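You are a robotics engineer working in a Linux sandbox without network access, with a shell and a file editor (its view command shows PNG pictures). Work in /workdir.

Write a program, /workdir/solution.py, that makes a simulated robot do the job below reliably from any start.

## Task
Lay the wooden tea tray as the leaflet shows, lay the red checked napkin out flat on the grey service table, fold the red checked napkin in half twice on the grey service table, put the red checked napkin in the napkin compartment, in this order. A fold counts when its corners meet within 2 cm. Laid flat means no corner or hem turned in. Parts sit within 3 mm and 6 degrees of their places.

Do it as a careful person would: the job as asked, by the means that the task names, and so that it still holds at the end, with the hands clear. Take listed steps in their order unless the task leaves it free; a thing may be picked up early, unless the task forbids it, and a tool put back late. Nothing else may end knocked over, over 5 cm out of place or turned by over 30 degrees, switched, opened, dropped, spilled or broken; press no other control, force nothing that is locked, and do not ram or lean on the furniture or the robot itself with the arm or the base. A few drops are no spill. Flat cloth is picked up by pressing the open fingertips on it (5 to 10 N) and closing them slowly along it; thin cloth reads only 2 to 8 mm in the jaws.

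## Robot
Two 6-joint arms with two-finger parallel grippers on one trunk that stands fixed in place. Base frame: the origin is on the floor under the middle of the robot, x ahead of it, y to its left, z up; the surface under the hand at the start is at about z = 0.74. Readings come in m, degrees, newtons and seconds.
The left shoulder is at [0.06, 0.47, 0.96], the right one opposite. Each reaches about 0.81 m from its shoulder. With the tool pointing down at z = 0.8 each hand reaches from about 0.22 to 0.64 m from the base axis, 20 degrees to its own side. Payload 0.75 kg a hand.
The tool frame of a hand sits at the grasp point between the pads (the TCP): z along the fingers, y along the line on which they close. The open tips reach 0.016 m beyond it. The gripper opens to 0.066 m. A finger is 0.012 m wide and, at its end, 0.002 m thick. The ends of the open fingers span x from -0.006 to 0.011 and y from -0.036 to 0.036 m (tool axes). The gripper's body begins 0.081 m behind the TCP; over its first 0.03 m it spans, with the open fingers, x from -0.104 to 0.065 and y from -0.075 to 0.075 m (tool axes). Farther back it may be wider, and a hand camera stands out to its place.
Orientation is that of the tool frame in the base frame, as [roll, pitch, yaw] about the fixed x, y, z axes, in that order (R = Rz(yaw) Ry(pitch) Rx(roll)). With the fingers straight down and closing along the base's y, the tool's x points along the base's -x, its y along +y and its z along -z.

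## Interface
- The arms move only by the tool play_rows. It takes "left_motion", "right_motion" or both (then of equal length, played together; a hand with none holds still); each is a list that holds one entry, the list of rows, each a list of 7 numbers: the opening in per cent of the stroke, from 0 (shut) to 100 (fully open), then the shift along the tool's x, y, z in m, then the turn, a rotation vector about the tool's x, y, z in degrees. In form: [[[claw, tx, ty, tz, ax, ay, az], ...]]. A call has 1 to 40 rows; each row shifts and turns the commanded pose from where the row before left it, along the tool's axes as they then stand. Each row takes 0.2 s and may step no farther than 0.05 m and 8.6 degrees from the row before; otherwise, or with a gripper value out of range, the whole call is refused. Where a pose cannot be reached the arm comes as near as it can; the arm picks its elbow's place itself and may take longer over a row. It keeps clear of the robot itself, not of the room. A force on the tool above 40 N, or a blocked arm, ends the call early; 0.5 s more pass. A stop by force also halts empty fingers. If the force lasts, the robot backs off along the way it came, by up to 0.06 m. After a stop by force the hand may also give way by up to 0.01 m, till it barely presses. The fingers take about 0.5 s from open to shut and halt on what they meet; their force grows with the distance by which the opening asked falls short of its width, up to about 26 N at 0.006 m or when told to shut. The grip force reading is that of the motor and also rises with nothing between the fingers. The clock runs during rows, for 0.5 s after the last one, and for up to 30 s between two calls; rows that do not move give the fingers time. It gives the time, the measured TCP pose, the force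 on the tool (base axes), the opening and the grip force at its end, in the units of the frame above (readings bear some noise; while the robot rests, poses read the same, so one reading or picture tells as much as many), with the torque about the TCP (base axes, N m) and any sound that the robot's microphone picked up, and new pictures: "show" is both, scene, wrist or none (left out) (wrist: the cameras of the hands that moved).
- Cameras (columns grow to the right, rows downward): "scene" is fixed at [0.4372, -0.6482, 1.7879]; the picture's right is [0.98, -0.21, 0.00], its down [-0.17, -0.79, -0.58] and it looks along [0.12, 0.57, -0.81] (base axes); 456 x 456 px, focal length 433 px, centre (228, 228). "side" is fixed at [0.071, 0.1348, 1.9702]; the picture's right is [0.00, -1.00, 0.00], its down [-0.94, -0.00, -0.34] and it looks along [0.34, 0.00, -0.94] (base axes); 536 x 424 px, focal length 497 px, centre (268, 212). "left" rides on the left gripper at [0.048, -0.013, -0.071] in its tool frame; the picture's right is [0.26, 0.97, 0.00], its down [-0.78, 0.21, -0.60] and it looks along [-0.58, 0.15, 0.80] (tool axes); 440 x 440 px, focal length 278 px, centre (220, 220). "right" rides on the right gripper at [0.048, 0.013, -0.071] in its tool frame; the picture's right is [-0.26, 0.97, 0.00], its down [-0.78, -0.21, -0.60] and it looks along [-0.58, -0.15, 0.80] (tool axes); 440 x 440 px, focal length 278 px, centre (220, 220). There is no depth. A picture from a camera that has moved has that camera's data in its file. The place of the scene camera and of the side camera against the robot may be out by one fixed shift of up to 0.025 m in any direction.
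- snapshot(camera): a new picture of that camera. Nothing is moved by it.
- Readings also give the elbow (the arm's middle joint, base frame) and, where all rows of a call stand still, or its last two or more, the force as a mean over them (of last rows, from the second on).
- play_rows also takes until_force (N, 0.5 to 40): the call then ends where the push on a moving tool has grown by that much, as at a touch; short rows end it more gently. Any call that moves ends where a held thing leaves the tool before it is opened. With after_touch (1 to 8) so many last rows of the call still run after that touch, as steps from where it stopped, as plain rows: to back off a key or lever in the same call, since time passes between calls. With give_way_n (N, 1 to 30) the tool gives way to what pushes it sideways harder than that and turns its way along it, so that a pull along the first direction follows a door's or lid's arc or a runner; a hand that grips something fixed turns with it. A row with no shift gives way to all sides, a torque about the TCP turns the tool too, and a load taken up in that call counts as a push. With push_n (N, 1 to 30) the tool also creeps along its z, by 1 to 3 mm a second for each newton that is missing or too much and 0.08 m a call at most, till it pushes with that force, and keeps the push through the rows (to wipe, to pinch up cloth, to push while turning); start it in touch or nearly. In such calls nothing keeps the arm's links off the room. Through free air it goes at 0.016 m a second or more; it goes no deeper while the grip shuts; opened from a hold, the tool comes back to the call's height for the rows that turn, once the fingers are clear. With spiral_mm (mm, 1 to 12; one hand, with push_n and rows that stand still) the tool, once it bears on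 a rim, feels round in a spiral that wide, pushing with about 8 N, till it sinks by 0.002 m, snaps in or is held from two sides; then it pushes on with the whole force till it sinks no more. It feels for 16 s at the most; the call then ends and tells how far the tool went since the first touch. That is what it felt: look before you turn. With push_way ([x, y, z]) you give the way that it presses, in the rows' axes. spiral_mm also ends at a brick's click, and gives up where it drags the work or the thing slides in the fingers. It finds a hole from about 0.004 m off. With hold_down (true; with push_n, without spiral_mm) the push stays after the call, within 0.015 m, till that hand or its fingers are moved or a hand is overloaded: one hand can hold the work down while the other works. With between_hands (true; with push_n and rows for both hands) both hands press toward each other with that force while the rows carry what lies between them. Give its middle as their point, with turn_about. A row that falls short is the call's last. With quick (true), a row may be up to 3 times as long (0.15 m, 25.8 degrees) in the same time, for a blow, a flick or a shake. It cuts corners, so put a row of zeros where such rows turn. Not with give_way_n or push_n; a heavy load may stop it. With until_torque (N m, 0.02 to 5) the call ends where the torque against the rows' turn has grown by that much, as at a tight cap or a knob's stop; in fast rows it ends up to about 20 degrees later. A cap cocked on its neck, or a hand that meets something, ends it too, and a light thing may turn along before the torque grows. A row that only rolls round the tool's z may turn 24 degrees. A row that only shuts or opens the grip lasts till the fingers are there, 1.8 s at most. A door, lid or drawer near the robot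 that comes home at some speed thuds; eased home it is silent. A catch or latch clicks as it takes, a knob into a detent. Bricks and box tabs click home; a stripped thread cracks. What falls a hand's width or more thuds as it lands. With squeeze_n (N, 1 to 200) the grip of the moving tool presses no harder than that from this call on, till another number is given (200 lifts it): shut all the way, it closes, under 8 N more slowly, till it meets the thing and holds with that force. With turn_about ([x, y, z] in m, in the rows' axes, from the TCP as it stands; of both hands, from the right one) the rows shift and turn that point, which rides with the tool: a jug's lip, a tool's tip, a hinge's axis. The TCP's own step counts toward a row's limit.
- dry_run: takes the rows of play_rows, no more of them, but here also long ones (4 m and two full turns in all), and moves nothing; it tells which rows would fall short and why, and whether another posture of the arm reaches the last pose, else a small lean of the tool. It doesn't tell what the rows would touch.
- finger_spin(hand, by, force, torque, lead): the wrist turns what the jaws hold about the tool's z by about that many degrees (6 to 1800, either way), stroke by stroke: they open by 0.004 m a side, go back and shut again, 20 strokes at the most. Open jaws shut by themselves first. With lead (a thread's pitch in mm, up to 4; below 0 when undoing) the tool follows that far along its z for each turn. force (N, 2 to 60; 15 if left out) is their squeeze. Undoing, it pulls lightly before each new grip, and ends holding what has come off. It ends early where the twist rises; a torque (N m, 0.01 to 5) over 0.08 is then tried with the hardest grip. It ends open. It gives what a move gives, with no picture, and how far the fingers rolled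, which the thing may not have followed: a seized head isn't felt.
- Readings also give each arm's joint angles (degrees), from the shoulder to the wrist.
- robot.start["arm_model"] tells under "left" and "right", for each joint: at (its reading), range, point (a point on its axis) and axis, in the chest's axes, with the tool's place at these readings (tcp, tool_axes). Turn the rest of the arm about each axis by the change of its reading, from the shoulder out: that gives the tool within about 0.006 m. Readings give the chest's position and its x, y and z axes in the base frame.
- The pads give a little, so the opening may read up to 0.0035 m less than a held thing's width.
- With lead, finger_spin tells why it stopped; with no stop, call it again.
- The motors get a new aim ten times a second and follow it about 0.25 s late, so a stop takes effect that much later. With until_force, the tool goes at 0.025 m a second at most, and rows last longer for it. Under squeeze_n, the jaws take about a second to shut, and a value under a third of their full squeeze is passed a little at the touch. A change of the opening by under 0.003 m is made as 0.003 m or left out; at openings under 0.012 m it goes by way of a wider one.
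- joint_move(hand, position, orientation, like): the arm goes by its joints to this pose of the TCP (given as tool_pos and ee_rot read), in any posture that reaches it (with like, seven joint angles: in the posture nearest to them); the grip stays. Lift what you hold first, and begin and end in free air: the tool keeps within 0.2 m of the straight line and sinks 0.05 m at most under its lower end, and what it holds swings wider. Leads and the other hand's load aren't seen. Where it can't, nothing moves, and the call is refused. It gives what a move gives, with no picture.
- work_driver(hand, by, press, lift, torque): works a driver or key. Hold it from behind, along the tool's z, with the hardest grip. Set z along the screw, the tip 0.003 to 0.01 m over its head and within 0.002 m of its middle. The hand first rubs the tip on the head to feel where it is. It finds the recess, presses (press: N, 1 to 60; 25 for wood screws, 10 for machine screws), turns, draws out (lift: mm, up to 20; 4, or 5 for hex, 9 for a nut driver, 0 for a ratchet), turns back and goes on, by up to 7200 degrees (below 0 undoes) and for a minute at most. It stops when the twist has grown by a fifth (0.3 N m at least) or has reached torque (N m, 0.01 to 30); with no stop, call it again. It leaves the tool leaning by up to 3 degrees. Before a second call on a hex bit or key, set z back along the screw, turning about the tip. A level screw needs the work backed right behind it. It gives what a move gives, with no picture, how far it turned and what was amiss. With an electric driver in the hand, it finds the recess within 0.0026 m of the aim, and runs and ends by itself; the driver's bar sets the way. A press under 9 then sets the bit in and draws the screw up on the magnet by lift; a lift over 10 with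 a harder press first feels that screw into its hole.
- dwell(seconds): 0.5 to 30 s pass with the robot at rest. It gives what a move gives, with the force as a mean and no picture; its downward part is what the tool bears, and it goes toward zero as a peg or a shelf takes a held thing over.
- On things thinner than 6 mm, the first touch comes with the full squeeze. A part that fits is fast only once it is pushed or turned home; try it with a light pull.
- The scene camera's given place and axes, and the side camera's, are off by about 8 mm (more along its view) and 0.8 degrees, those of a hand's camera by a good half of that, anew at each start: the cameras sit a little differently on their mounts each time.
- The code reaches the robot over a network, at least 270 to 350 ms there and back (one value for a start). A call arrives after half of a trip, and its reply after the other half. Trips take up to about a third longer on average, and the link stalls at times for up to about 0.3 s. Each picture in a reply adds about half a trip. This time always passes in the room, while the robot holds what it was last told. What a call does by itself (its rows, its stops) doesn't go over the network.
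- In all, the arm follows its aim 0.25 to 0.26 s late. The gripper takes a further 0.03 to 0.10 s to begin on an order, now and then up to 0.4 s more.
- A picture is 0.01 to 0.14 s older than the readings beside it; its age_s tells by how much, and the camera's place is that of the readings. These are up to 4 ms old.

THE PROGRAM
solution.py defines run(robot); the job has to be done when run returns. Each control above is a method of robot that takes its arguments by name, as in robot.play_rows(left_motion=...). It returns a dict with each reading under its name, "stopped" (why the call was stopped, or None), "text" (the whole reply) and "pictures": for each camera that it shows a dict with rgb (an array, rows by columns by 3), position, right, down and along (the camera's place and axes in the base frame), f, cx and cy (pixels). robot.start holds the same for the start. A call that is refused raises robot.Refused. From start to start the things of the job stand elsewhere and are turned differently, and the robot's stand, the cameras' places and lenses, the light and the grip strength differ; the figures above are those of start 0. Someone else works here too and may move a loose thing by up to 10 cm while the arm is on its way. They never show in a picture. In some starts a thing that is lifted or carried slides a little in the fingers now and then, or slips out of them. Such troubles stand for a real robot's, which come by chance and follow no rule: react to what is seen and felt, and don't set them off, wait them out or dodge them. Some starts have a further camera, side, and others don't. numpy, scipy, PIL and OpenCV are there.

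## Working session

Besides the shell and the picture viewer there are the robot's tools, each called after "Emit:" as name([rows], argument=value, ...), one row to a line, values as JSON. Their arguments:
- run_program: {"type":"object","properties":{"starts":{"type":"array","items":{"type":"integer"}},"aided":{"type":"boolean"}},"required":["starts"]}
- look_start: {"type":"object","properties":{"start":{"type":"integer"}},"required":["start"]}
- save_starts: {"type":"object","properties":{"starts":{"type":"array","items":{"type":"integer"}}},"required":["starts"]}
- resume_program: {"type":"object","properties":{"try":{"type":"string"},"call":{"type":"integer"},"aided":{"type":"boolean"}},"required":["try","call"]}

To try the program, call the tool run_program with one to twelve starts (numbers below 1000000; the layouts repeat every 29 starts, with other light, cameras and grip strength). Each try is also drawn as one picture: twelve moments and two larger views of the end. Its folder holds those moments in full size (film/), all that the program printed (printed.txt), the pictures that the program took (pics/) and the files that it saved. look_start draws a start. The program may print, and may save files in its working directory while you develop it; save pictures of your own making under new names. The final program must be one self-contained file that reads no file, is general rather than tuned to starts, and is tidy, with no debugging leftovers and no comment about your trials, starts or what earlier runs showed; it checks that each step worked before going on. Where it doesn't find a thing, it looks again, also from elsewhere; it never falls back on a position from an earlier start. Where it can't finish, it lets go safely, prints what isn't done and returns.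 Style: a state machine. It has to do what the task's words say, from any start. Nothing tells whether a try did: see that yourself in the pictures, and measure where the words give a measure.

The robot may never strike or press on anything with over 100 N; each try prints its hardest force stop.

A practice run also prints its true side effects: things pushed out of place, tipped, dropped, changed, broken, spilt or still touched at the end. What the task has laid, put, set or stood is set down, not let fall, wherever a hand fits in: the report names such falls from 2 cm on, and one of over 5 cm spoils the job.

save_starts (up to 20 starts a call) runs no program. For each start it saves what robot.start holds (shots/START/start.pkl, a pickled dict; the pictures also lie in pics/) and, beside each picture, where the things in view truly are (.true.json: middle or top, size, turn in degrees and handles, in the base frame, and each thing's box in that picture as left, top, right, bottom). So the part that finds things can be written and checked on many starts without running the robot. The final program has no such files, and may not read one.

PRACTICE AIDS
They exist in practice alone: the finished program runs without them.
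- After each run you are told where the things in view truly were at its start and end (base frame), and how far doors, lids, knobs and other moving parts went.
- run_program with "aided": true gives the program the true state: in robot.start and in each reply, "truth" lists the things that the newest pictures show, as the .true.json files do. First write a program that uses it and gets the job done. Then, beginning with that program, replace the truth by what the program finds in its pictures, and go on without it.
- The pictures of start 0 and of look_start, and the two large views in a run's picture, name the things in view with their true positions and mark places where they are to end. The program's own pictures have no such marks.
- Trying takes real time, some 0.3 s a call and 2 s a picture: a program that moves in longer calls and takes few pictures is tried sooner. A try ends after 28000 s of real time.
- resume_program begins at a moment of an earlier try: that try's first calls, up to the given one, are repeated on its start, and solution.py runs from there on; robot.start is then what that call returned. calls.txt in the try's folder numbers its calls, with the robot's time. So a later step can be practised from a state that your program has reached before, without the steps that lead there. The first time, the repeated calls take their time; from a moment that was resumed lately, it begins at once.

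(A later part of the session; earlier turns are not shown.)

```bash
cd /workdir/dev/src; cat a_base.py d_arms.py f_napkin.py g_folding.py c_fingers.py
```

```text
"""Lays the tea tray, folds the napkin twice and puts it in its compartment.

Lengths are in metres and angles in degrees, in the robot's base frame unless said otherwise.
"""
from collections import Counter
from dataclasses import dataclass, field, replace
from itertools import product

import cv2
import numpy as np
from scipy import ndimage
from scipy.optimize import least_squares
from scipy.spatial.transform import Rotation

HANDS = ("left", "right")
OTHER = dict(zip(HANDS, reversed(HANDS)))
UP = np.array([0.0, 0.0, 1.0])
TABLE_Z = 0.74


class Trouble(Exception):
    """A step did not work out; the state machine decides what follows."""


# ---------------------------------------------------------------- geometry

def turn(vector):
    return Rotation.from_rotvec(vector, degrees=True).as_matrix()


def turn_vector(matrix):
    return Rotation.from_matrix(matrix).as_rotvec(degrees=True)


def spin(angle):
    return turn(angle * UP)


def norm(vector):
    return float(np.linalg.norm(vector))


def unit(vector):
    return vector / np.maximum(np.linalg.norm(vector, axis=-1, keepdims=True), 1e-12)


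def wrap(angle, period=360.0):
    return (angle + period / 2) % period - period / 2


def bearing(vector):
    return float(np.degrees(np.arctan2(vector[1], vector[0])))


def heading(angle):
    a = np.radians(angle)
    return np.stack([np.cos(a), np.sin(a), 0 * a], -1)


def at_height(point, z):
    return np.array([point[0], point[1], z])


def level(vector):
    return at_height(vector, 0.0)


def tilt_between(a, b):
    """The shortest turn that takes direction a to direction b, as a rotation vector."""
    axis = np.cross(a, b)
    return unit(axis) * np.degrees(np.arctan2(norm(axis), a @ b))


@dataclass
class Pose:
    p: np.ndarray
    R: np.ndarray = field(default_factory=lambda: np.eye(3))

    def __matmul__(self, other):
        return Pose(self.p + self.R @ other.p, self.R @ other.R)

    def __call__(self, points):
        return self.p + np.asarray(points) @ self.R.T

    def inverse(self):
        return Pose(-self.R.T @ self.p, self.R.T)

    def shifted(self, by):
        return Pose(self.p + by, self.R)

    def raised(self, by):
        return self.shifted(by * UP)

    def turned(self, R, about):
        return Pose(about + R @ (self.p - about), R @ self.R)


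def upright(pose):
    return Pose(pose.p, spin(bearing(pose.R[:, 0])))


# ---------------------------------------------------------------- the arms

UPPER_ARM, FOREARM, HAND_LENGTH = 0.3059, 0.3, 0.2
SHOULDERS = {"left": np.array([0.06, 0.47, 0.96]), "right": np.array([0.06, -0.47, 0.96])}
DOWN = np.diag([-1.0, 1.0, -1.0])
TRAVEL_HEIGHT = TABLE_Z + 0.135
PARKED = {"left": Pose(np.array([0.32, 0.42, 0.96]), DOWN), "right": Pose(np.array([0.30, -0.40, 0.96]), DOWN)}
ROW_LIMITS = (0.0495, 8.5)
TOOL_IN_WRIST = np.array([[0.0, 0.0, 1.0], [0.0, 1.0, 0.0], [-1.0, 0.0, 0.0]])


def joints_of(hand, pose):
    """Waist, upper arm elevation, elbow bend, forearm roll, wrist pitch and wrist roll for a tool pose."""
    wrist = pose.p - HAND_LENGTH * pose.R[:, 2] - SHOULDERS[hand]
    span = min(norm(wrist), UPPER_ARM + FOREARM - 1e-4)
    elevation = np.degrees(np.arcsin(unit(wrist)[2])
                           + np.arccos((UPPER_ARM ** 2 + span ** 2 - FOREARM ** 2) / (2 * UPPER_ARM * span)))
    bend = np.degrees(np.arccos((span ** 2 - UPPER_ARM ** 2 - FOREARM ** 2) / (2 * UPPER_ARM * FOREARM)))
    forearm = spin(bearing(wrist)) @ turn([0, bend - elevation, 0])
    wrist_angles = Rotation.from_matrix(forearm.T @ pose.R @ TOOL_IN_WRIST.T).as_euler("XYX", degrees=True)
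    return np.r_[bearing(wrist), elevation, bend, wrist_angles]


def pose_of(hand, joints):
    waist, elevation, bend = joints[:3]
    upper = spin(waist) @ turn([0, -elevation, 0])
    forearm = upper @ turn([0, bend, 0])
    R = forearm @ Rotation.from_euler("XYX", joints[3:], degrees=True).as_matrix() @ TOOL_IN_WRIST
    return Pose(SHOULDERS[hand] + UPPER_ARM * upper[:, 0] + FOREARM * forearm[:, 0] + HAND_LENGTH * R[:, 2], R)


def within_reach(hand, pose):
    """Whether the arm takes this pose with some room left in every joint."""
    waist, elevation, bend, roll, pitch, wrist_roll = joints_of(hand, pose)
    return (abs(waist) < 110 and 12 < elevation < 125 and 27 < bend < 150
            and abs(roll) < 100 and 18 < pitch < 119 and abs(wrist_roll) < 165)


def joint_lag(joints, direction):
    """How far the command has to lead the joints against sag and friction, by the way each last moved."""
    lever = np.cos(np.radians(joints[1]))
    friction = np.array([0.1, 0.39 + 0.55 * lever, 0.34, 0.15, 0.17, 0.1])
    return np.array([0, lever, 0, 0, 0, 0]) + friction * direction


def hand_axes(hand, point, lean=0.0, roll=0.0):
    """Fingers down, leaning away from the shoulder towards a point, rolled about their own axis."""
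    return spin(bearing(point - SHOULDERS[hand])) @ turn([0, -lean, 0]) @ spin(roll) @ DOWN


def between(hand, start, end, share):
    """A pose on the straight way between two; wide turns go the way round that the wrist allows."""
    point, change = start.p + share * (end.p - start.p), turn_vector(end.R @ start.R.T)
    first, last = joints_of(hand, start), joints_of(hand, end)
    if norm(change) > 60 or abs(last[5] - first[5]) > 120:
        return Pose(point, pose_of(hand, first + share * (last - first)).R)
    return Pose(point, turn(share * change) @ start.R)


def fine_enough(poses, step, angle):
    return all(norm(b.p - a.p) <= step and norm(turn_vector(b.R @ a.R.T)) <= angle for a, b in zip(poses, poses[1:]))


class Arm:
    """One arm: its latest readings, its calibration and the state of its joints' friction."""

    def __init__(self, hand, start):
        self.hand = hand
        self.offsets, self.shift = np.zeros(6), np.zeros(3)
        self.direction = np.zeros(6)
        self.claw = FULL_OPENING
        self.read(start)
        given = self.reading.inverse() @ View(start["pictures"][hand]).camera
        self.given_mount = self.mount = Pose(given.p, turn(turn_vector(given.R)))

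    def read(self, reply):
        angles = Rotation.from_euler("xyz", reply[self.hand + "_ee_rot"], degrees=True)
        self.reading = Pose(np.array(reply[self.hand + "_tool_pos"], float), angles.as_matrix())
        self.opening = reply[self.hand + "_grip_width"]
        self.squeeze = reply[self.hand + "_finger_force"]
        self.force = np.array(reply[self.hand + "_wrist_force"], float)

    def pose_at(self, joints):
        return pose_of(self.hand, joints + self.offsets).shifted(self.shift)

    @property
    def pose(self):
        return self.pose_at(joints_of(self.hand, self.reading))

    def view(self, picture):
        view = View(picture, self.pose @ self.mount)
        hide_fingers(view, self.pose, self.opening)
        return view

    def rows(self, poses, opening):
        """The rows that take the tool through these true poses, and the joints' direction after each."""
        joints, direction = joints_of(self.hand, self.reading), self.direction
        command = pose_of(self.hand, joints + joint_lag(joints, direction))
        rows, directions = [], []
        for pose in poses:
            wanted = joints_of(self.hand, pose.shifted(-self.shift)) - self.offsets
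            direction, joints = np.clip(direction + (wanted - joints) / 0.06, -1, 1), wanted
            following = pose_of(self.hand, joints + joint_lag(joints, direction))
            step, command = command.inverse() @ following, following
            rows.append([100 * opening / FULL_OPENING, *step.p, *turn_vector(step.R)])
            directions.append(direction)
        return np.round(rows, 6), directions


class Rig:
    """The two arms and the calls that move them. Poses are true poses of the tool, by hand."""

    def __init__(self, robot):
        self.robot = robot
        self.arms = {hand: Arm(hand, robot.start) for hand in HANDS}
        self.views = {}

    def __getitem__(self, hand):
        return self.arms[hand]

    def play(self, rows, show=False, **options):
        """Plays rows by hand; gives the reason if the call was stopped."""
        motions = {hand + "_motion": [np.asarray(rows[hand], float).tolist()] for hand in rows}
        reply = self.robot.play_rows(**motions, show="wrist" if show else "none", **options)
        for arm in self.arms.values():
            arm.read(reply)
        for hand in rows:
            self[hand].claw = rows[hand][-1][0] / 100 * FULL_OPENING
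        self.views = {hand: self[hand].view(picture) for hand, picture in reply["pictures"].items()}
        return reply["stopped"]

    def plan_rows(self, paths, opening, step, rest, pace):
        poses = {hand: [self[hand].pose] for hand in paths}
        for leg in zip(*paths.values()):
            count = 1
            while True:
                legs = {hand: [between(hand, poses[hand][-1], end, share) for share in np.linspace(0, 1, count + 1)]
                        for hand, end in zip(paths, leg)}
                if count > 120 or all(fine_enough(part, pace * step, pace * 7) for part in legs.values()):
                    break
                count += 1 + count // 4
            for hand in paths:
                poses[hand] += legs[hand][1:]
        return {hand: self[hand].rows(route[1:] + rest * route[-1:], self[hand].claw if opening is None else opening)
                for hand, route in poses.items()}

    def follow(self, paths, opening=None, step=0.03, rest=0, show=False, **options):
        """Takes the hands through their lists of poses in step with each other."""
        for pace in (1.0, 0.75, 0.5):
            plans = self.plan_rows(paths, opening, step, rest, pace)
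            steps = np.concatenate([rows for rows, _ in plans.values()])[:, 1:].reshape(-1, 2, 3)
            if np.all(np.linalg.norm(steps, axis=2) < ROW_LIMITS):
                break
        total = len(steps) // len(paths)
        for part in np.array_split(np.arange(total), -(-total // 40)):
            stopped = self.play({hand: plans[hand][0][part] for hand in paths}, show and part[-1] == total - 1, **options)
            for hand in paths:
                self[hand].direction = plans[hand][1][part[-1]]
            if stopped:
                return stopped
        return None

    def go(self, hand, *poses, **options):
        return self.follow({hand: poses}, **options)

    def travel(self, hand, pose, **options):
        """Goes to a pose by a way that is high enough to pass over all that stands on the table."""
        ends = (self[hand].pose, pose)
        if norm(level(pose.p - ends[0].p)) > 0.02 or norm(turn_vector(pose.R @ ends[0].R.T)) > 10:
            ends = [end.raised(max(TRAVEL_HEIGHT - end.p[2], 0.0)) for end in ends]
        stops = [stop for stop, same in zip(ends, (self[hand].pose, pose)) if stop.p[2] > same.p[2] + 0.002]
        stopped = self.go(hand, *stops, pose, step=0.04, **options)
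        if stopped:
            raise Trouble(f"the {hand} hand was stopped on its way: {stopped}")

    def park(self, hand):
        if norm(self[hand].pose.p - PARKED[hand].p) > 0.03:
            self.travel(hand, PARKED[hand], opening=FULL_OPENING)

    def settle(self, goals, within=0.001, tries=5, **options):
        """Repeats a move until the readings agree with the goals."""
        for _ in range(tries):
            away = {hand: [goal] for hand, goal in goals.items() if norm(self[hand].pose.p - goal.p) > within
                    or norm(turn_vector(self[hand].pose.R @ goal.R.T)) > 500 * within}
            if not away or self.follow(away, rest=1, **options):
                return

    def grip(self, hands, opening, rows=3, **options):
        """Opens or shuts the fingers evenly over so many rows, with the hands at rest."""
        ramps = {hand: np.linspace(self[hand].claw, opening, rows + 1)[1:] for hand in hands}
        return self.play({hand: [[100 * width / FULL_OPENING] + 6 * [0] for width in ramp]
                          for hand, ramp in ramps.items()}, **options)

    def look(self, hand):
        return self[hand].view(self.robot.snapshot(camera=hand)["pictures"][hand])


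# ---------------------------------------------------------------- seeing the napkin

NAPKIN_SIDE = 0.322


def disc(radius):
    size = 2 * int(round(radius)) + 1
    return cv2.getStructuringElement(cv2.MORPH_ELLIPSE, (size, size))


def largest_patch(mask):
    labels, count = ndimage.label(mask)
    if count == 0:
        return mask.astype(bool)
    return labels == 1 + np.argmax(np.bincount(labels.ravel())[1:])


def red_and_pale(view, plan, clear):
    """Two maps over a plan, each 1 at its threshold: the napkin's red checks, and its pale stripes and hem."""
    smooth = np.log(cv2.GaussianBlur(view.rgb.astype(np.float32), (0, 0), 0.8) + 4)
    pixels = view.project(plan.points)
    colour = np.dstack([sample(smooth[..., k], pixels) for k in range(3)])
    r, g, b = np.moveaxis(colour, 2, 0)
    rough = ((r - g) - 1.5 * np.maximum(g - b, 0) > 0.3) & clear
    gap = plan.cell * ndimage.distance_transform_edt(~(rough | ((r - b > 0.35) & clear)))
    around = (gap > 0.015) & (gap < 0.05) & clear
    table = np.median(colour[around], 0) if around.any() else np.full(3, np.median(g))
    r, g, b = np.moveaxis(colour - table, 2, 0)
    return ((r - g) - 2 * np.maximum(g - b, 0)) / 0.35, (r + (r - g) - 2 * np.maximum(g - b - 0.1, 0)) / 0.35


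class Cloth:
    """The napkin's footprint on a level plane round a point, put together from one or more pictures."""

    def __init__(self, views, near, span=0.36, z=TABLE_Z + 0.001):
        self.plan = plan = Plan(near[:2] - span, near[:2] + span, 0.0015, z)
        weight, red, pale = 1e-6, 0.0, 0.0
        for view in views:
            sight, clear = plan.points - view.camera.p, plan.laid(view, view.clear) > 0.99
            share = clear * (-sight[..., 2] / np.sum(sight ** 2, -1) ** 1.5) ** 2
            maps = np.clip(red_and_pale(view, plan, clear), -1, 2)
            weight, red, pale = weight + share, red + share * maps[0], pale + share * maps[1]
        self.seen, self.red, self.pale = weight > 1e-3, red / weight, pale / weight
        checks = cv2.morphologyEx((self.red > 1).astype(np.uint8), cv2.MORPH_OPEN, disc(1))
        core = largest_patch(cv2.morphologyEx(checks, cv2.MORPH_CLOSE, disc(7)))
        border = (ndimage.distance_transform_edt(~core) < 0.02 / plan.cell) & (self.pale > 1)
        whole = cv2.morphologyEx((core | border).astype(np.uint8), cv2.MORPH_CLOSE, disc(2))
        self.mask = ndimage.binary_fill_holes(largest_patch(cv2.morphologyEx(whole, cv2.MORPH_OPEN, disc(2))))
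        self.area = self.mask.sum() * plan.cell ** 2
        if self.area < 0.001:
            raise Trouble("the napkin is not in sight")
        contour = max(cv2.findContours(self.mask.astype(np.uint8), cv2.RETR_EXTERNAL, cv2.CHAIN_APPROX_NONE)[0], key=len)
        self.rim = plan.at(contour[:, 0, ::-1])
        self.centre = plan.points[self.mask].mean(0)
        self.yaw = wrap(cv2.minAreaRect(self.rim[:, :2].astype(np.float32))[2], 90)
        self.corners = np.array([self.corner(self.yaw + diagonal) for diagonal in (45, 135, 225, 315)])

    def corner(self, diagonal):
        """Where the two stretches of the rim meet that run up to its farthest point along a bearing."""
        tip = self.rim[np.argmax(self.rim @ heading(diagonal))]
        away = self.rim - tip
        distance, side = np.linalg.norm(away, axis=1), away @ heading(diagonal + 90)
        normals, offsets = [], []
        for sign in (1, -1):
            points = self.rim[(distance > 0.008) & (distance < 0.05) & (sign * side > 0), :2]
            if len(points) < 5:
                return tip
            normal = np.linalg.svd(points - points.mean(0), full_matrices=False)[2][1]
            normals.append(normal)
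            offsets.append(normal @ points.mean(0))
        crossing = at_height(np.linalg.lstsq(np.array(normals), np.array(offsets), rcond=None)[0], tip[2])
        return crossing if norm(crossing - tip) < 0.01 else tip

    def edge(self, start, way, breadth=0.025):
        """How far the cloth reaches from a point along a direction, and how wide a red strip runs along it there.

        The strip is the lower of two layers, showing beyond the pale hem of the upper one.
        """
        steps = np.arange(-0.08, 0.4, 0.0005)
        across = np.linspace(-breadth, breadth, 21)[:, None, None] * np.cross(UP, way)
        cells = self.plan.cells(start + steps[:, None] * way + across)[..., ::-1]
        inside = sample(self.mask.astype(np.float32), cells) > 0.5
        lines, last = np.arange(len(cells)), np.max(np.arange(len(steps)) * inside, 1)
        beyond = cells[lines, np.minimum(last + 10, len(steps) - 1)]
        lines = lines[(last > 50) & (sample(self.seen.astype(np.float32), beyond) > 0.99)]
        if len(lines) < 4:
            raise Trouble("an edge of the napkin is hidden")
        inward = np.median(sample(self.red, cells[lines[:, None], last[lines, None] - np.arange(6, 50)]), 0)
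        hem = inward < 0.6 * np.maximum.accumulate(np.maximum(inward, 1.5))
        return float(np.median(steps[last[lines]])), 0.0005 * (6 + np.argmax(np.r_[hem, True]))


# ---------------------------------------------------------------- handling the napkin

def facing(forward, lean):
    """Tool axes with the camera behind, the fingers leaning forward, and the jaws closing across that."""
    return spin(forward) @ turn([0, -lean, 0]) @ DOWN


def toe(axes):
    """The point between the finger ends that meets the table first, in the tool frame."""
    return TIP - [0.005 * np.clip(axes[2, 0] / 0.1, -1, 1), 0, 0]


def standing_on(point, axes):
    return Pose(point - axes @ toe(axes), axes)


@dataclass
class Span:
    """Both hands on one line over the table, the left one ahead along its bearing, the jaws closing across it."""
    centre: np.ndarray
    bearing: float
    length: float
    leans: tuple
    cameras_inward: tuple = (False, False)

    def outward(self, hand):
        return heading(self.bearing) * (1 if hand == "left" else -1)

    def end(self, hand, height=0.0):
        return at_height(self.centre + self.length / 2 * self.outward(hand), TABLE_Z + height)

    def through(self, left, right):
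        return replace(self, centre=(left + right) / 2, bearing=bearing(left - right), length=norm(level(left - right)))

    def upright(self, hand, height=0.0):
        """A hand's pose at its end of the line, with both fingertips equally high."""
        index, outward = HANDS.index(hand), self.outward(hand)
        lean = self.leans[index]
        return standing_on(self.end(hand, height), facing(bearing(outward), -lean) if self.cameras_inward[index]
                           else facing(bearing(-outward), lean))

    def pose(self, hand, height):
        """The same, rolled about the line no more than the hand's reach demands."""
        upright = self.upright(hand, height)
        rolled = (upright.turned(turn(roll * self.outward(hand)), self.end(hand, height))
                  for roll in sorted(range(-55, 56), key=abs))
        return next((pose for pose in rolled if within_reach(hand, pose)), upright)

    def poses(self, height):
        return {hand: self.pose(hand, height) for hand in HANDS}


def press_down(rig, goals, opening, push):
    """Sets the open fingertips on the cloth, both of a hand equally; gives the options that keep them pressed."""
    rig.settle({hand: goal.raised(0.014) for hand, goal in goals.items()}, within=0.0015, tries=2)
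    paths = {}
    for hand, goal in goals.items():
        outward = unit(level(goal.p - SHOULDERS[hand]))
        braced = goal.turned(turn(0.8 * np.cross(UP, outward)), goal(TIP))
        paths[hand] = [goal.raised(0.006), braced.shifted(-0.003 * outward - 0.004 * UP)]
    rig.follow(paths, step=0.005, rest=1)
    pressed = {"push_n": push, "push_way": unit(sum(-goal.R[2] for goal in goals.values())).tolist()}
    rig.grip(goals, opening, 3, **pressed)
    level_fingers(rig, goals, pressed)
    return pressed


def level_fingers(rig, goals, pressed):
    """Rocks the pressed hands until the line between the fingertips slopes as in the goal poses."""
    for _ in range(2):
        errors = {hand: turn_vector(goals[hand].R @ rig[hand].pose.R.T) @ unit(np.cross(goals[hand].R[:, 1], UP))
                  for hand in goals}
        if max(map(abs, errors.values())) < 0.25:
            return
        rows = {}
        for hand, error in errors.items():
            axes, claw = rig[hand].pose.R, 100 * rig[hand].claw / FULL_OPENING
            roll = axes.T @ unit(np.cross(axes[:, 1], UP)) * (error + 0.2 * np.sign(error)) * (abs(error) >= 0.25)
            rows[hand] = [[claw, *(TIP - turn(roll) @ TIP), *roll]] + 2 * [[claw] + 6 * [0]]
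        rig.play(rows, **pressed)


def gather(rig, hands, pressed, pinned=None):
    """Shuts the pressed fingers slowly; with `pinned`, the finger on that side stays where it is."""
    rows = {}
    for hand in hands:
        widths = np.r_[np.linspace(rig[hand].claw, 0.0125, 9), 0.004, 0.004]
        toward = np.zeros(3) if pinned is None else rig[hand].pose.R.T @ pinned
        rows[hand] = [[100 * after / FULL_OPENING * (after > 0.01), *toward * (before - after) / 2, 0, 0, 0]
                      for before, after in zip(widths, widths[1:])]
        rig[hand].direction[1] = -1
    rig.play(rows, **pressed)


def look_at_edges(rig, span, opening):
    """Hovers low over both ends of a span; gives for each the cloth's edge and the breadth of its bare lower layer."""
    rig.follow({hand: [span.pose(hand, 0.12), span.pose(hand, 0.055)] for hand in HANDS}, opening, rest=1, show=True)
    found, views = {}, dict(rig.views)
    for hand in HANDS:
        end, outward, pictures = span.end(hand), span.outward(hand), [views[hand]]
        for aside in (0.025, -0.025, None):
            try:
                reach, strip = Cloth(pictures, end, 0.1).edge(end, outward, 0.018)
                break
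            except Trouble:
                if aside is None:
                    raise
                rig.go(hand, span.pose(hand, 0.08).shifted(aside * outward), rest=1, show=True)
                pictures.append(rig.views[hand])
        found[hand] = end + reach * outward, strip
    return found


def lay_down(rig, span, way, travel):
    """Draws the hanging napkin along the table until the hands arrive at the span, and lets go of it."""
    stations = [replace(span, centre=span.centre - share * travel * way).poses(height)
                for share, height in ((1, 0.152), (0.67, 0.125), (0.42, 0.085), (0.17, 0.035), (0, 0.012))]
    rig.follow({hand: [stations[0][hand]] for hand in HANDS}, step=0.02, rest=2)
    rig.follow({hand: [station[hand] for station in stations[1:]] for hand in HANDS}, step=0.02, rest=1)
    held = {hand: rig[hand].opening for hand in HANDS}
    rig.grip(HANDS, 0.022, 1)
    rig.follow({hand: [stations[-1][hand].shifted(ahead * way + up * UP)
                       for ahead, up in ((0.012, 0.006), (0.03, 0.025), (0.02, 0.13))] for hand in HANDS}, step=0.012)
    return held


# ---------------------------------------------------------------- the hand as its camera sees it

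FULL_OPENING = 0.066
TIP = np.array([0.003, 0.0, 0.015])     # middle between the finger ends, in the tool frame


def finger_outline(opening):
    """The straight silhouette edges near both finger ends, in the tool frame."""
    parts = []
    for side in (1, -1):
        def at(x, y, z):
            return x, side * (opening / 2 + y), z
        parts += [segment(at(0.0085, 0.0025, 0.014), at(0.0146, 0.0155, -0.016), (1, 0, 0), 1, count=20),
                  segment(at(-0.00185, 0.0001, 0.014), at(-0.01615, 0.004, -0.026), (0, -side, 0), 1, count=24),
                  segment(at(0.007, 0.0, 0.0151), at(-0.001, 0.0, 0.01495), (0, -side, 0), 1, count=8)]
    return sum(parts[1:], parts[0])


def hide_fingers(view, tool, opening):
    """Marks the parts of a hand camera's picture that the fingers cover."""
    mask = np.zeros(view.clear.shape, np.uint8)
    tip = [(0.0083, 0.0, 0.015), (0.0083, 0.0022, 0.015), (-0.0016, 0.0, 0.015), (-0.0016, 0.0022, 0.015)]
    shank = [(0.0185, 0.024, -0.035), (0.0185, 0.0, -0.035), (-0.025, 0.0065, -0.051), (-0.025, 0.03, -0.051)]
    root = [(0.0185, 0.0, -0.029), (0.0185, 0.06, -0.029), (0.02, 0.0, -0.06), (-0.03, 0.008, -0.075),
            (-0.03, 0.06, -0.075), (0.02, 0.06, -0.06)]
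    for side in (1, -1):
        for corners in (tip + shank, root):
            points = (np.array(corners) + [0, opening / 2, 0]) * [1, side, 1]
            hull = cv2.convexHull(np.round(view.project(tool(points))).astype(np.int32))
            cv2.fillConvexPoly(mask, hull, 1)
    view.clear = 1 - cv2.dilate(mask, np.ones((5, 5), np.uint8)).astype(np.float32)


def locate_camera(picture, given_mount, opening):
    """The true place of a hand camera in the tool frame, from where it sees the fingers."""
    view, outline, still = View(picture, given_mount), finger_outline(opening), Pose(np.zeros(3))
    smooth = cv2.GaussianBlur(view.channels[LIGHT], (0, 0), 1.5)
    normal = edge_profiles(view, outline, still, 1)[1]
    shifts = np.stack(np.meshgrid(*[np.arange(-0.012, 0.0121, 0.001)] * 3), -1).reshape(-1, 1, 3)
    pixels = view.project(outline.points + shifts)
    rise = np.clip(sample(smooth, pixels + normal) - sample(smooth, pixels - normal), -0.1, 0.1).sum(1)
    fit = fit_outline(view, lambda _: outline, Pose(shifts[np.argmax(rise), 0]),
                      [0.004] * 3 + [0.4] * 3, (6, 4, 2, 2), still)
    return fit.pose.inverse() @ given_mount, fit.support
```

```bash
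cd /workdir/dev/src; cat y_job.py e_tray.py b_edges.py
```

```text
# ---------------------------------------------------------------- the job as a state machine

HOME = {"left": Pose(np.array([0.33, 0.40, 1.08]), turn([0, 15, 0]) @ DOWN),
        "right": Pose(np.array([0.30, -0.33, 1.05]), turn([0, 12, 0]) @ DOWN)}
TRAY_VIEWS = {"right": [(0.28, 0, 60), (0.22, 20, 20), (0.22, 0, -25), (0.28, 0, -70)],
              "left": [(0.36, 35, -60), (0.42, 20, 0), (0.34, 35, 60), (0.30, 40, 125)]}
TRAY_SEARCH = ((0.45, -0.25), (0.45, -0.45), (0.45, -0.05))


def survey_tray(rig):
    """Finds the tray, and with it the true places of the hand cameras and the arms' joint offsets."""
    survey, mounts = Survey(rig), {hand: [] for hand in HANDS}

    def sight(hand, near, span):
        arm = rig[hand]
        mounts[hand].append(locate_camera(rig.views[hand].picture, arm.given_mount, FULL_OPENING))
        arm.mount = max(mounts[hand], key=lambda found: found[1])[0]
        view = arm.view(rig.views[hand].picture)
        fit = fit_tray(view, spot_tray(view, near, span))
        if fit.support > 0.8 and fit.seen > 0.3:
            survey.note(hand, view, fit, 0 if survey.marks else survey.new_mark(fit.pose))
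            survey.calibrate()

    rig.follow({hand: [HOME[hand]] for hand in HANDS}, opening=FULL_OPENING, step=0.04, rest=1, show=True)
    sight("right", at_height(TRAY_SEARCH[0], TABLE_Z), 0.25)
    for spot in TRAY_SEARCH:
        if not survey.marks:
            rig.travel("right", viewpoint(rig["right"], at_height(spot, TABLE_Z), 0.34), rest=1, show=True)
            sight("right", at_height(spot, TABLE_Z), 0.25)
    if not survey.marks:
        raise Trouble("the tray is not in sight")
    for hand, views in TRAY_VIEWS.items():
        for distance, lean, roll in views:
            pose = viewpoint(rig[hand], survey.marks[0]([0.05, 0, 0.01]), distance, lean, roll)
            if pose:
                rig.travel(hand, pose, rest=1, show=True)
                sight(hand, survey.marks[0].p, 0.08)
        rig.go(hand, rig[hand].pose.raised(0.04), PARKED[hand], step=0.04)
    if min(sum(seen[0] == hand for seen in survey.sightings) for hand in HANDS) < 2:
        raise Trouble("too few clear pictures of the tray")
    return survey


class Job:
    """Each state is a method that does one step, checks it, and names the state that follows."""

    def __init__(self, robot):
        self.rig = Rig(robot)
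        self.waiter = None
        self.corrections = Counter()

    @property
    def part(self):
        return next((part for part in (POT, INFUSER, FILLED_POT, LID, CUP) if part not in self.waiter.laid), None)

    def find_tray(self):
        self.waiter = Waiter(survey_tray(self.rig))
        self.rig.robot.note(cal={h:(self.rig[h].offsets,self.rig[h].shift,self.rig[h].mount.p,self.rig[h].mount.R) for h in HANDS},tray=(self.waiter.room.tray.p,self.waiter.room.tray.R))  # DEV
        return "find_parts"

    def find_parts(self):
        self.rig.robot.tag='survey parts'  # DEV
        missing = self.waiter.search(part for part in PARTS if part not in self.waiter.laid)
        if self.part in missing:
            raise Trouble(f"the {self.part.name} is not in sight")
        return "next_part"

    def next_part(self):
        if self.part is None:
            return "finish"
        if self.part is FILLED_POT:
            parts = self.waiter.room.parts
            parts[FILLED_POT] = parts.pop(POT, None) or parts[FILLED_POT]
            parts.pop(INFUSER, None)
            return "check_part"
        if self.part not in self.waiter.room.parts:
            return "find_parts"
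        near_right = norm(level(self.waiter.room.parts[self.part].p - SHOULDERS["right"])) < 0.64
        return "place_part" if near_right else "hand_over"

    def hand_over(self):
        self.rig.park("right")
        self.waiter.hand_over(self.part)
        return "place_part"

    def place_part(self):
        self.rig.park("left")
        self.waiter.move("right", self.part, self.waiter.place_of(self.part), precise=True)
        return "check_part"

    def check_part(self):
        part = self.part
        miss = self.waiter.miss_of(part)
        if miss > (1.0 if part in (INFUSER, LID) else 0.5 + 0.04 * self.corrections[part]):
            self.corrections[part] += 1
            if self.corrections[part] <= 8:
                return "nudge_pot" if part is FILLED_POT or (part is POT and miss < 3.5) else "place_part"
            print(f"The {part.name} is not quite in its place.")
        self.waiter.laid.append(part)
        return "next_part"

    def nudge_pot(self):
        self.waiter.nudge_pot(self.part)
        return "check_part"

    def finish(self):
        for hand in HANDS:
            self.rig.park(hand)
        tray=self.waiter.survey.calibrate(); self.rig.robot.note(cal2={h:(self.rig[h].offsets,self.rig[h].shift,self.rig[h].mount.p,self.rig[h].mount.R) for h in HANDS},tray2=(tray.p,tray.R)); print('recal',len(self.waiter.survey.sightings),len(self.waiter.survey.marks))  # DEV
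        return "done"

    def let_go(self):
        """Opens both hands where they are and lifts them clear."""
        for hand in HANDS:
            arm = self.rig[hand]
            if arm.pose.p[2] < TRAVEL_HEIGHT:
                self.rig.grip([hand], min(max(arm.claw, arm.opening + 0.016), FULL_OPENING), 2)
                self.rig.go(hand, Pose(at_height(arm.pose.p, TRAVEL_HEIGHT), arm.pose.R), step=0.015)


AFTER_TROUBLE = {"hand_over": "find_parts", "place_part": "find_parts", "nudge_pot": "check_part"}


def run(robot):
    job, state, troubles = Job(robot), "find_tray", Counter()
    while state != "done":
        print('STATE',state,'t %.0f'%robot.last['time'],'n',robot.n)  # DEV
        try:
            state = getattr(job, state)()
        except (Trouble, robot.Refused) as trouble:
            print(f"{state}: {trouble}")
            job.let_go()
            troubles[state] += 1
            if troubles[state] > 5:
                print(f"Not done: the job stops at the step {state}.")
                state = "done" if state == "finish" else "finish"
            else:
                state = AFTER_TROUBLE.get(state, state)


# ---------------------------------------------------------------- the tray, and calibration on it

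TRAY_HALF, TRAY_HEIGHT, TRAY_FLOOR, MAT_TOP = (0.176, 0.123), 0.026, 0.006, 0.008
LARGE_MAT, SMALL_MAT = np.array([0.103, -0.036, MAT_TOP]), np.array([0.103, 0.074, MAT_TOP])
MAT_RADII = (0.046, 0.031)
COMPARTMENT, COMPARTMENT_HALF = np.array([-0.069, 0.0, TRAY_FLOOR]), (0.1, 0.116)


class Plan:
    """A grid on a level plane onto which pictures are laid flat; rows run along x, columns along y."""

    def __init__(self, low, high, cell, z=TABLE_Z):
        self.low, self.cell = at_height(low, z), cell
        counts = np.round((np.array(high[:2]) - low[:2]) / cell).astype(int)
        self.points = self.at(np.moveaxis(np.indices(counts), 0, -1))

    def at(self, cells):
        cells = np.asarray(cells, float)
        return self.low + self.cell * np.concatenate([cells, 0 * cells[..., :1]], -1)

    def cells(self, points):
        return (np.asarray(points) - self.low)[..., :2] / self.cell

    def laid(self, view, image):
        return sample(image, view.project(self.points)).astype(np.float32)


def tray_outline(pose, view):
    eye = pose.inverse()(view.camera.p)
    outline = (ring(MAT_RADII[0], MAT_TOP, -1, GREEN, LARGE_MAT) + ring(MAT_RADII[1], MAT_TOP, -1, GREEN, SMALL_MAT, 40))
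    for axis in (0, 1):
        for side in (1, -1):
            out, half_side = side * np.eye(3)[axis], TRAY_HALF[1 - axis] * np.eye(3)[1 - axis]
            middle = out * TRAY_HALF[axis] + UP * (0.0 if eye @ out > TRAY_HALF[axis] else TRAY_HEIGHT)
            outline += segment(middle - half_side, middle + half_side, out, -1, WARM, 30)
    return outline


def spot_tray(view, near, span, yaws=range(-180, 180, 5)):
    """The tray's rough pose in one picture: two green discs on a wooden oblong."""
    plan = Plan(near[:2] - span - 0.22, near[:2] + span + 0.22, 0.005, TABLE_Z + MAT_TOP)
    green = plan.laid(view, np.clip(view.channels[GREEN] / 0.3, -1, 1) * view.clear)
    local = Plan(np.array([-0.22, -0.22]), np.array([0.225, 0.225]), plan.cell).points * [1, 1, 0]
    best = (-np.inf, None)
    for yaw in yaws:
        points = local @ spin(yaw)
        on_mat = sum(np.linalg.norm((points - mat)[..., :2], axis=-1) < radius
                     for mat, radius in zip((LARGE_MAT, SMALL_MAT), MAT_RADII))
        beyond = np.max(np.abs(points[..., :2]) - TRAY_HALF, -1)
        pattern = 5.0 * on_mat - 1.0 * (beyond < 0) + 1.0 * (np.abs(beyond - 0.0125) < 0.0125)
        match = cv2.matchTemplate(green, pattern.astype(np.float32), cv2.TM_CCORR)
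        cell = np.unravel_index(np.argmax(match), match.shape)
        if match[cell] > best[0]:
            best = match[cell], Pose(at_height(plan.at(cell) + 0.22, TABLE_Z), spin(yaw))
    return best[1]


def fit_tray(view, start, reaches=(16, 12, 8, 6, 4, 3, 2)):
    return fit_outline(view, lambda pose: tray_outline(pose, view), start, [0.015] * 3 + [4] * 3, reaches)


class Survey:
    """Sightings of things at rest, and the calibration of the arms that explains them all. Mark 0 is the tray."""

    def __init__(self, rig):
        self.rig, self.marks, self.sightings = rig, [], []

    def new_mark(self, pose):
        self.marks.append(upright(Pose(at_height(pose.p, TABLE_Z), pose.R)))
        return len(self.marks) - 1

    def note(self, hand, view, fit, mark):
        self.sightings.append((hand, joints_of(hand, self.rig[hand].reading), view, fit, mark))

    def calibrate(self):
        """Finds the joint offsets of the arms and the places of the marks; gives the tray's pose."""
        rig, spread = self.rig, np.array([1.0, 1.0, 1.0, 3.0, 2.0, 2.0, 0.006, 0.006, 0.006])
        usual = np.array([[0.3, 0.1, 0.8], [0.5, 0.15, 0.8], [0.3, 0.45, 0.8], [0.5, 0.4, 0.8]])
        usual = [(hand, point, joints_of(hand, Pose(point, DOWN)))
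                 for hand, side in zip(HANDS, (1, -1)) for point in usual * [1, side, 1]]

        def applied(x):
            for hand, values in zip(HANDS, x[:18].reshape(2, 9) * spread):
                rig[hand].offsets, rig[hand].shift = values[:6], values[6:]
            marks = [mark.shifted(level(0.01 * move)) for mark, move in zip(self.marks, x[19:].reshape(-1, 2))]
            return [Pose(marks[0].p, spin(x[18]) @ marks[0].R)] + marks[1:]

        def misses(x):
            marks, found = applied(x), [x[:18], 0.1 * x[18:]]
            for hand, joints, view, fit, mark in self.sightings:
                view.camera = rig[hand].pose_at(joints) @ rig[hand].mount
                miss = np.sum((view.project(marks[mark](fit.points)) - fit.edges) * fit.normal, 1)
                found.append(miss * (5 if mark else 10) / np.sqrt(len(miss)))
            return np.concatenate(found + [(rig[hand].pose_at(joints).p - point) / 0.006 for hand, point, joints in usual])

        known = [np.r_[rig[hand].offsets, rig[hand].shift] / spread for hand in HANDS]
        self.marks = applied(least_squares(misses, np.concatenate(known + [np.zeros(1 + 2 * len(self.marks))]), max_nfev=6).x)
        return self.marks[0]


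def aimed_at(arm, target, distance, lean, roll):
    """The tool pose that shows a point above the fingers in the hand's picture."""
    axes = hand_axes(arm.hand, target, lean, roll)
    pose = Pose(target - axes @ arm.mount(distance * unit(np.array([0.0, -0.27, 1.0]))), axes)
    return pose.raised(max(TABLE_Z + 0.135 - pose.p[2], 0.0))


def viewpoint(arm, target, distance, lean=0, roll=0):
    """The same, leaning as much more as the arm's reach demands; None if that doesn't help."""
    poses = (aimed_at(arm, target, distance, tried, roll) for tried in range(lean, 70, 3))
    return next((pose for pose in poses if within_reach(arm.hand, pose)), None)


# ---------------------------------------------------------------- pictures and edge models

LIGHT, GREEN, WARM = 0, 1, 2


class View:
    """A picture with the pose of its camera (x right, y down, z along the view)."""

    def __init__(self, picture, camera=None):
        axes = np.stack([picture[k] for k in ("right", "down", "along")], 1)
        self.camera = camera or Pose(np.array(picture["position"], float), axes)
        self.picture, self.rgb = picture, picture["rgb"]
        self.f = picture["f"]
        self.centre = np.array([picture["cx"], picture["cy"]]) - 0.5
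        self.clear = np.ones(self.rgb.shape[:2], np.float32)
        r, g, b = np.moveaxis(cv2.GaussianBlur(self.rgb.astype(np.float32), (0, 0), 0.7), 2, 0)
        total = r + g + b
        scale = max(float(np.percentile(total, 70)), 60.0)
        self.channels = [total / scale, 3 * (g - r) / scale, 3 * (r - b) / scale]

    def project(self, points):
        local = (np.asarray(points) - self.camera.p) @ self.camera.R
        return self.centre + self.f * local[..., :2] / np.maximum(local[..., 2:], 1e-3)

    def on_plane(self, pixels, z):
        flat = (np.asarray(pixels, float) - self.centre) / self.f
        rays = np.concatenate([flat, np.ones_like(flat[..., :1])], -1) @ self.camera.R.T
        return self.camera.p + rays * (z - self.camera.p[2]) / np.minimum(rays[..., 2:], -1e-3)

    def sees(self, points):
        return sample(self.clear, self.project(points)) > 0.99


def sample(image, pixels, outside=0.0):
    """Bilinear values of an image at an array of pixel positions."""
    where = [pixels[..., 1], pixels[..., 0]]
    return ndimage.map_coordinates(image, where, order=1, cval=outside)


@dataclass
class Outline:
    """Points on a thing's edges; a channel rises (sign 1), falls (-1) or does either (0) along `across`."""
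    points: np.ndarray
    along: np.ndarray
    across: np.ndarray
    sign: np.ndarray
    channel: np.ndarray

    def __add__(self, other):
        return Outline(*(np.concatenate(pair) for pair in zip(vars(self).values(), vars(other).values())))

    def __getitem__(self, chosen):
        return Outline(*(values[chosen] for values in vars(self).values()))


def ring(radius, z, sign, channel=LIGHT, centre=(0.0, 0.0), count=60):
    angles = np.arange(count) * 360.0 / count
    return Outline(at_height(centre, z) + radius * heading(angles), heading(angles + 90), heading(angles),
                   np.full(count, sign), np.full(count, channel))


def segment(start, end, across, sign, channel=LIGHT, count=20):
    start, end = np.array(start, float), np.array(end, float)
    points = start + (np.arange(count)[:, None] + 0.5) / count * (end - start)
    return Outline(points, np.tile(unit(end - start), (count, 1)), np.tile(np.array(across, float), (count, 1)),
                   np.full(count, sign), np.full(count, channel))


def edge_profiles(view, outline, pose, reach):
    """How strongly the picture changes at half-pixel steps across each projected outline point."""
    pixels = view.project(pose(outline.points))
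    tangent = unit(view.project(pose(outline.points + 1e-4 * outline.along)) - pixels)
    normal = tangent[:, ::-1] * [1, -1]
    outward = view.project(pose(outline.points + 1e-4 * outline.across)) - pixels
    normal *= np.where(np.sum(normal * outward, 1) < 0, -1, 1)[:, None]
    steps = np.arange(-reach - 1.5, reach + 1.51, 0.5)
    grid = pixels[:, None] + steps[:, None] * normal[:, None]
    values = np.zeros(grid.shape[:2])
    for channel in np.unique(outline.channel):
        rows = outline.channel == channel
        for side in (-1, 0, 1):
            values[rows] += sample(view.channels[channel], grid[rows] + side * tangent[rows, None]) / 3
    slope = values[:, 4:] - values[:, :-4]
    slope = np.where(outline.sign[:, None] == 0, np.abs(slope), slope * outline.sign[:, None])
    clear = ndimage.minimum_filter1d(sample(view.clear, grid), 7, axis=1)[:, 2:-2] > 0.99
    return pixels, normal, steps[2:-2], slope * clear, clear[:, clear.shape[1] // 2]


def nearest_edges(view, outline, pose, reach):
    """For each outline point: the edge found near it, its normal, its strength, and whether it is in view."""
    pixels, normal, steps, slope, visible = edge_profiles(view, outline, pose, reach)
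    inner = slope[:, 1:-1]
    peaks = (inner >= slope[:, :-2]) & (inner > slope[:, 2:])
    appeal = peaks * np.sqrt(np.maximum(inner, 0)) * np.exp(-0.5 * (steps[1:-1] / (0.7 * reach)) ** 2)
    rows, best = np.arange(len(pixels)), np.argmax(appeal, 1) + 1
    before, peak, after = (slope[rows, best + k] for k in (-1, 0, 1))
    offset = steps[best] + 0.25 * np.clip((before - after) / np.minimum(before - 2 * peak + after, -1e-9), -1, 1)
    strength = np.where(appeal.max(1) > 0, peak, 0.0)
    return pixels + offset[:, None] * normal, normal, strength, visible


@dataclass
class Fit:
    """A fitted pose, the shares of the outline that were confirmed and in view, and the confirming edges."""
    pose: Pose
    support: float
    seen: float
    points: np.ndarray
    edges: np.ndarray
    normal: np.ndarray


def fit_outline(view, shape, start, spread, reaches, prior=None):
    """Moves and turns a model until its outline lies on the picture's edges.

    shape(pose) gives the outline; spread holds the prior's widths (three shifts, three turns).
    """
    prior, pose = prior or start, start
    spread = np.maximum(np.array(spread, float), 1e-7)
    probe = np.array([1e-4] * 3 + [0.05] * 3)

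    def varied(base, change):
        return Pose(base.p + change[:3], turn(change[3:]) @ base.R)

    for reach in reaches:
        outline = shape(pose)
        edges, normal, strength, visible = nearest_edges(view, outline, pose, reach)
        trust = np.clip(strength / 0.08, 0, 1) ** 2

        def misses(candidate):
            return np.sum((view.project(candidate(outline.points)) - edges) * normal, 1)

        now = misses(pose)
        slopes = np.stack([(misses(varied(pose, d)) - now) / d.sum() for d in np.diag(probe)], 1) * spread
        drift = np.r_[pose.p - prior.p, turn_vector(pose.R @ prior.R.T)] / spread
        change = np.zeros(6)
        for width in np.geomspace(reach, max(0.15 * reach, 0.45), 5):
            weight = trust / (1 + ((now + slopes @ change) / width) ** 2) ** 2
            normal_matrix = (slopes.T * weight) @ slopes + np.eye(6)
            change = -np.linalg.solve(normal_matrix, (slopes.T * weight) @ now + drift)
        pose = varied(pose, change * spread)
    hits = (np.abs(misses(pose)) < 0.9) & (strength > 0.035) & visible
    return Fit(pose, hits.sum() / max(visible.sum(), 1), visible.mean(), outline.points[hits], edges[hits], normal[hits])
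```

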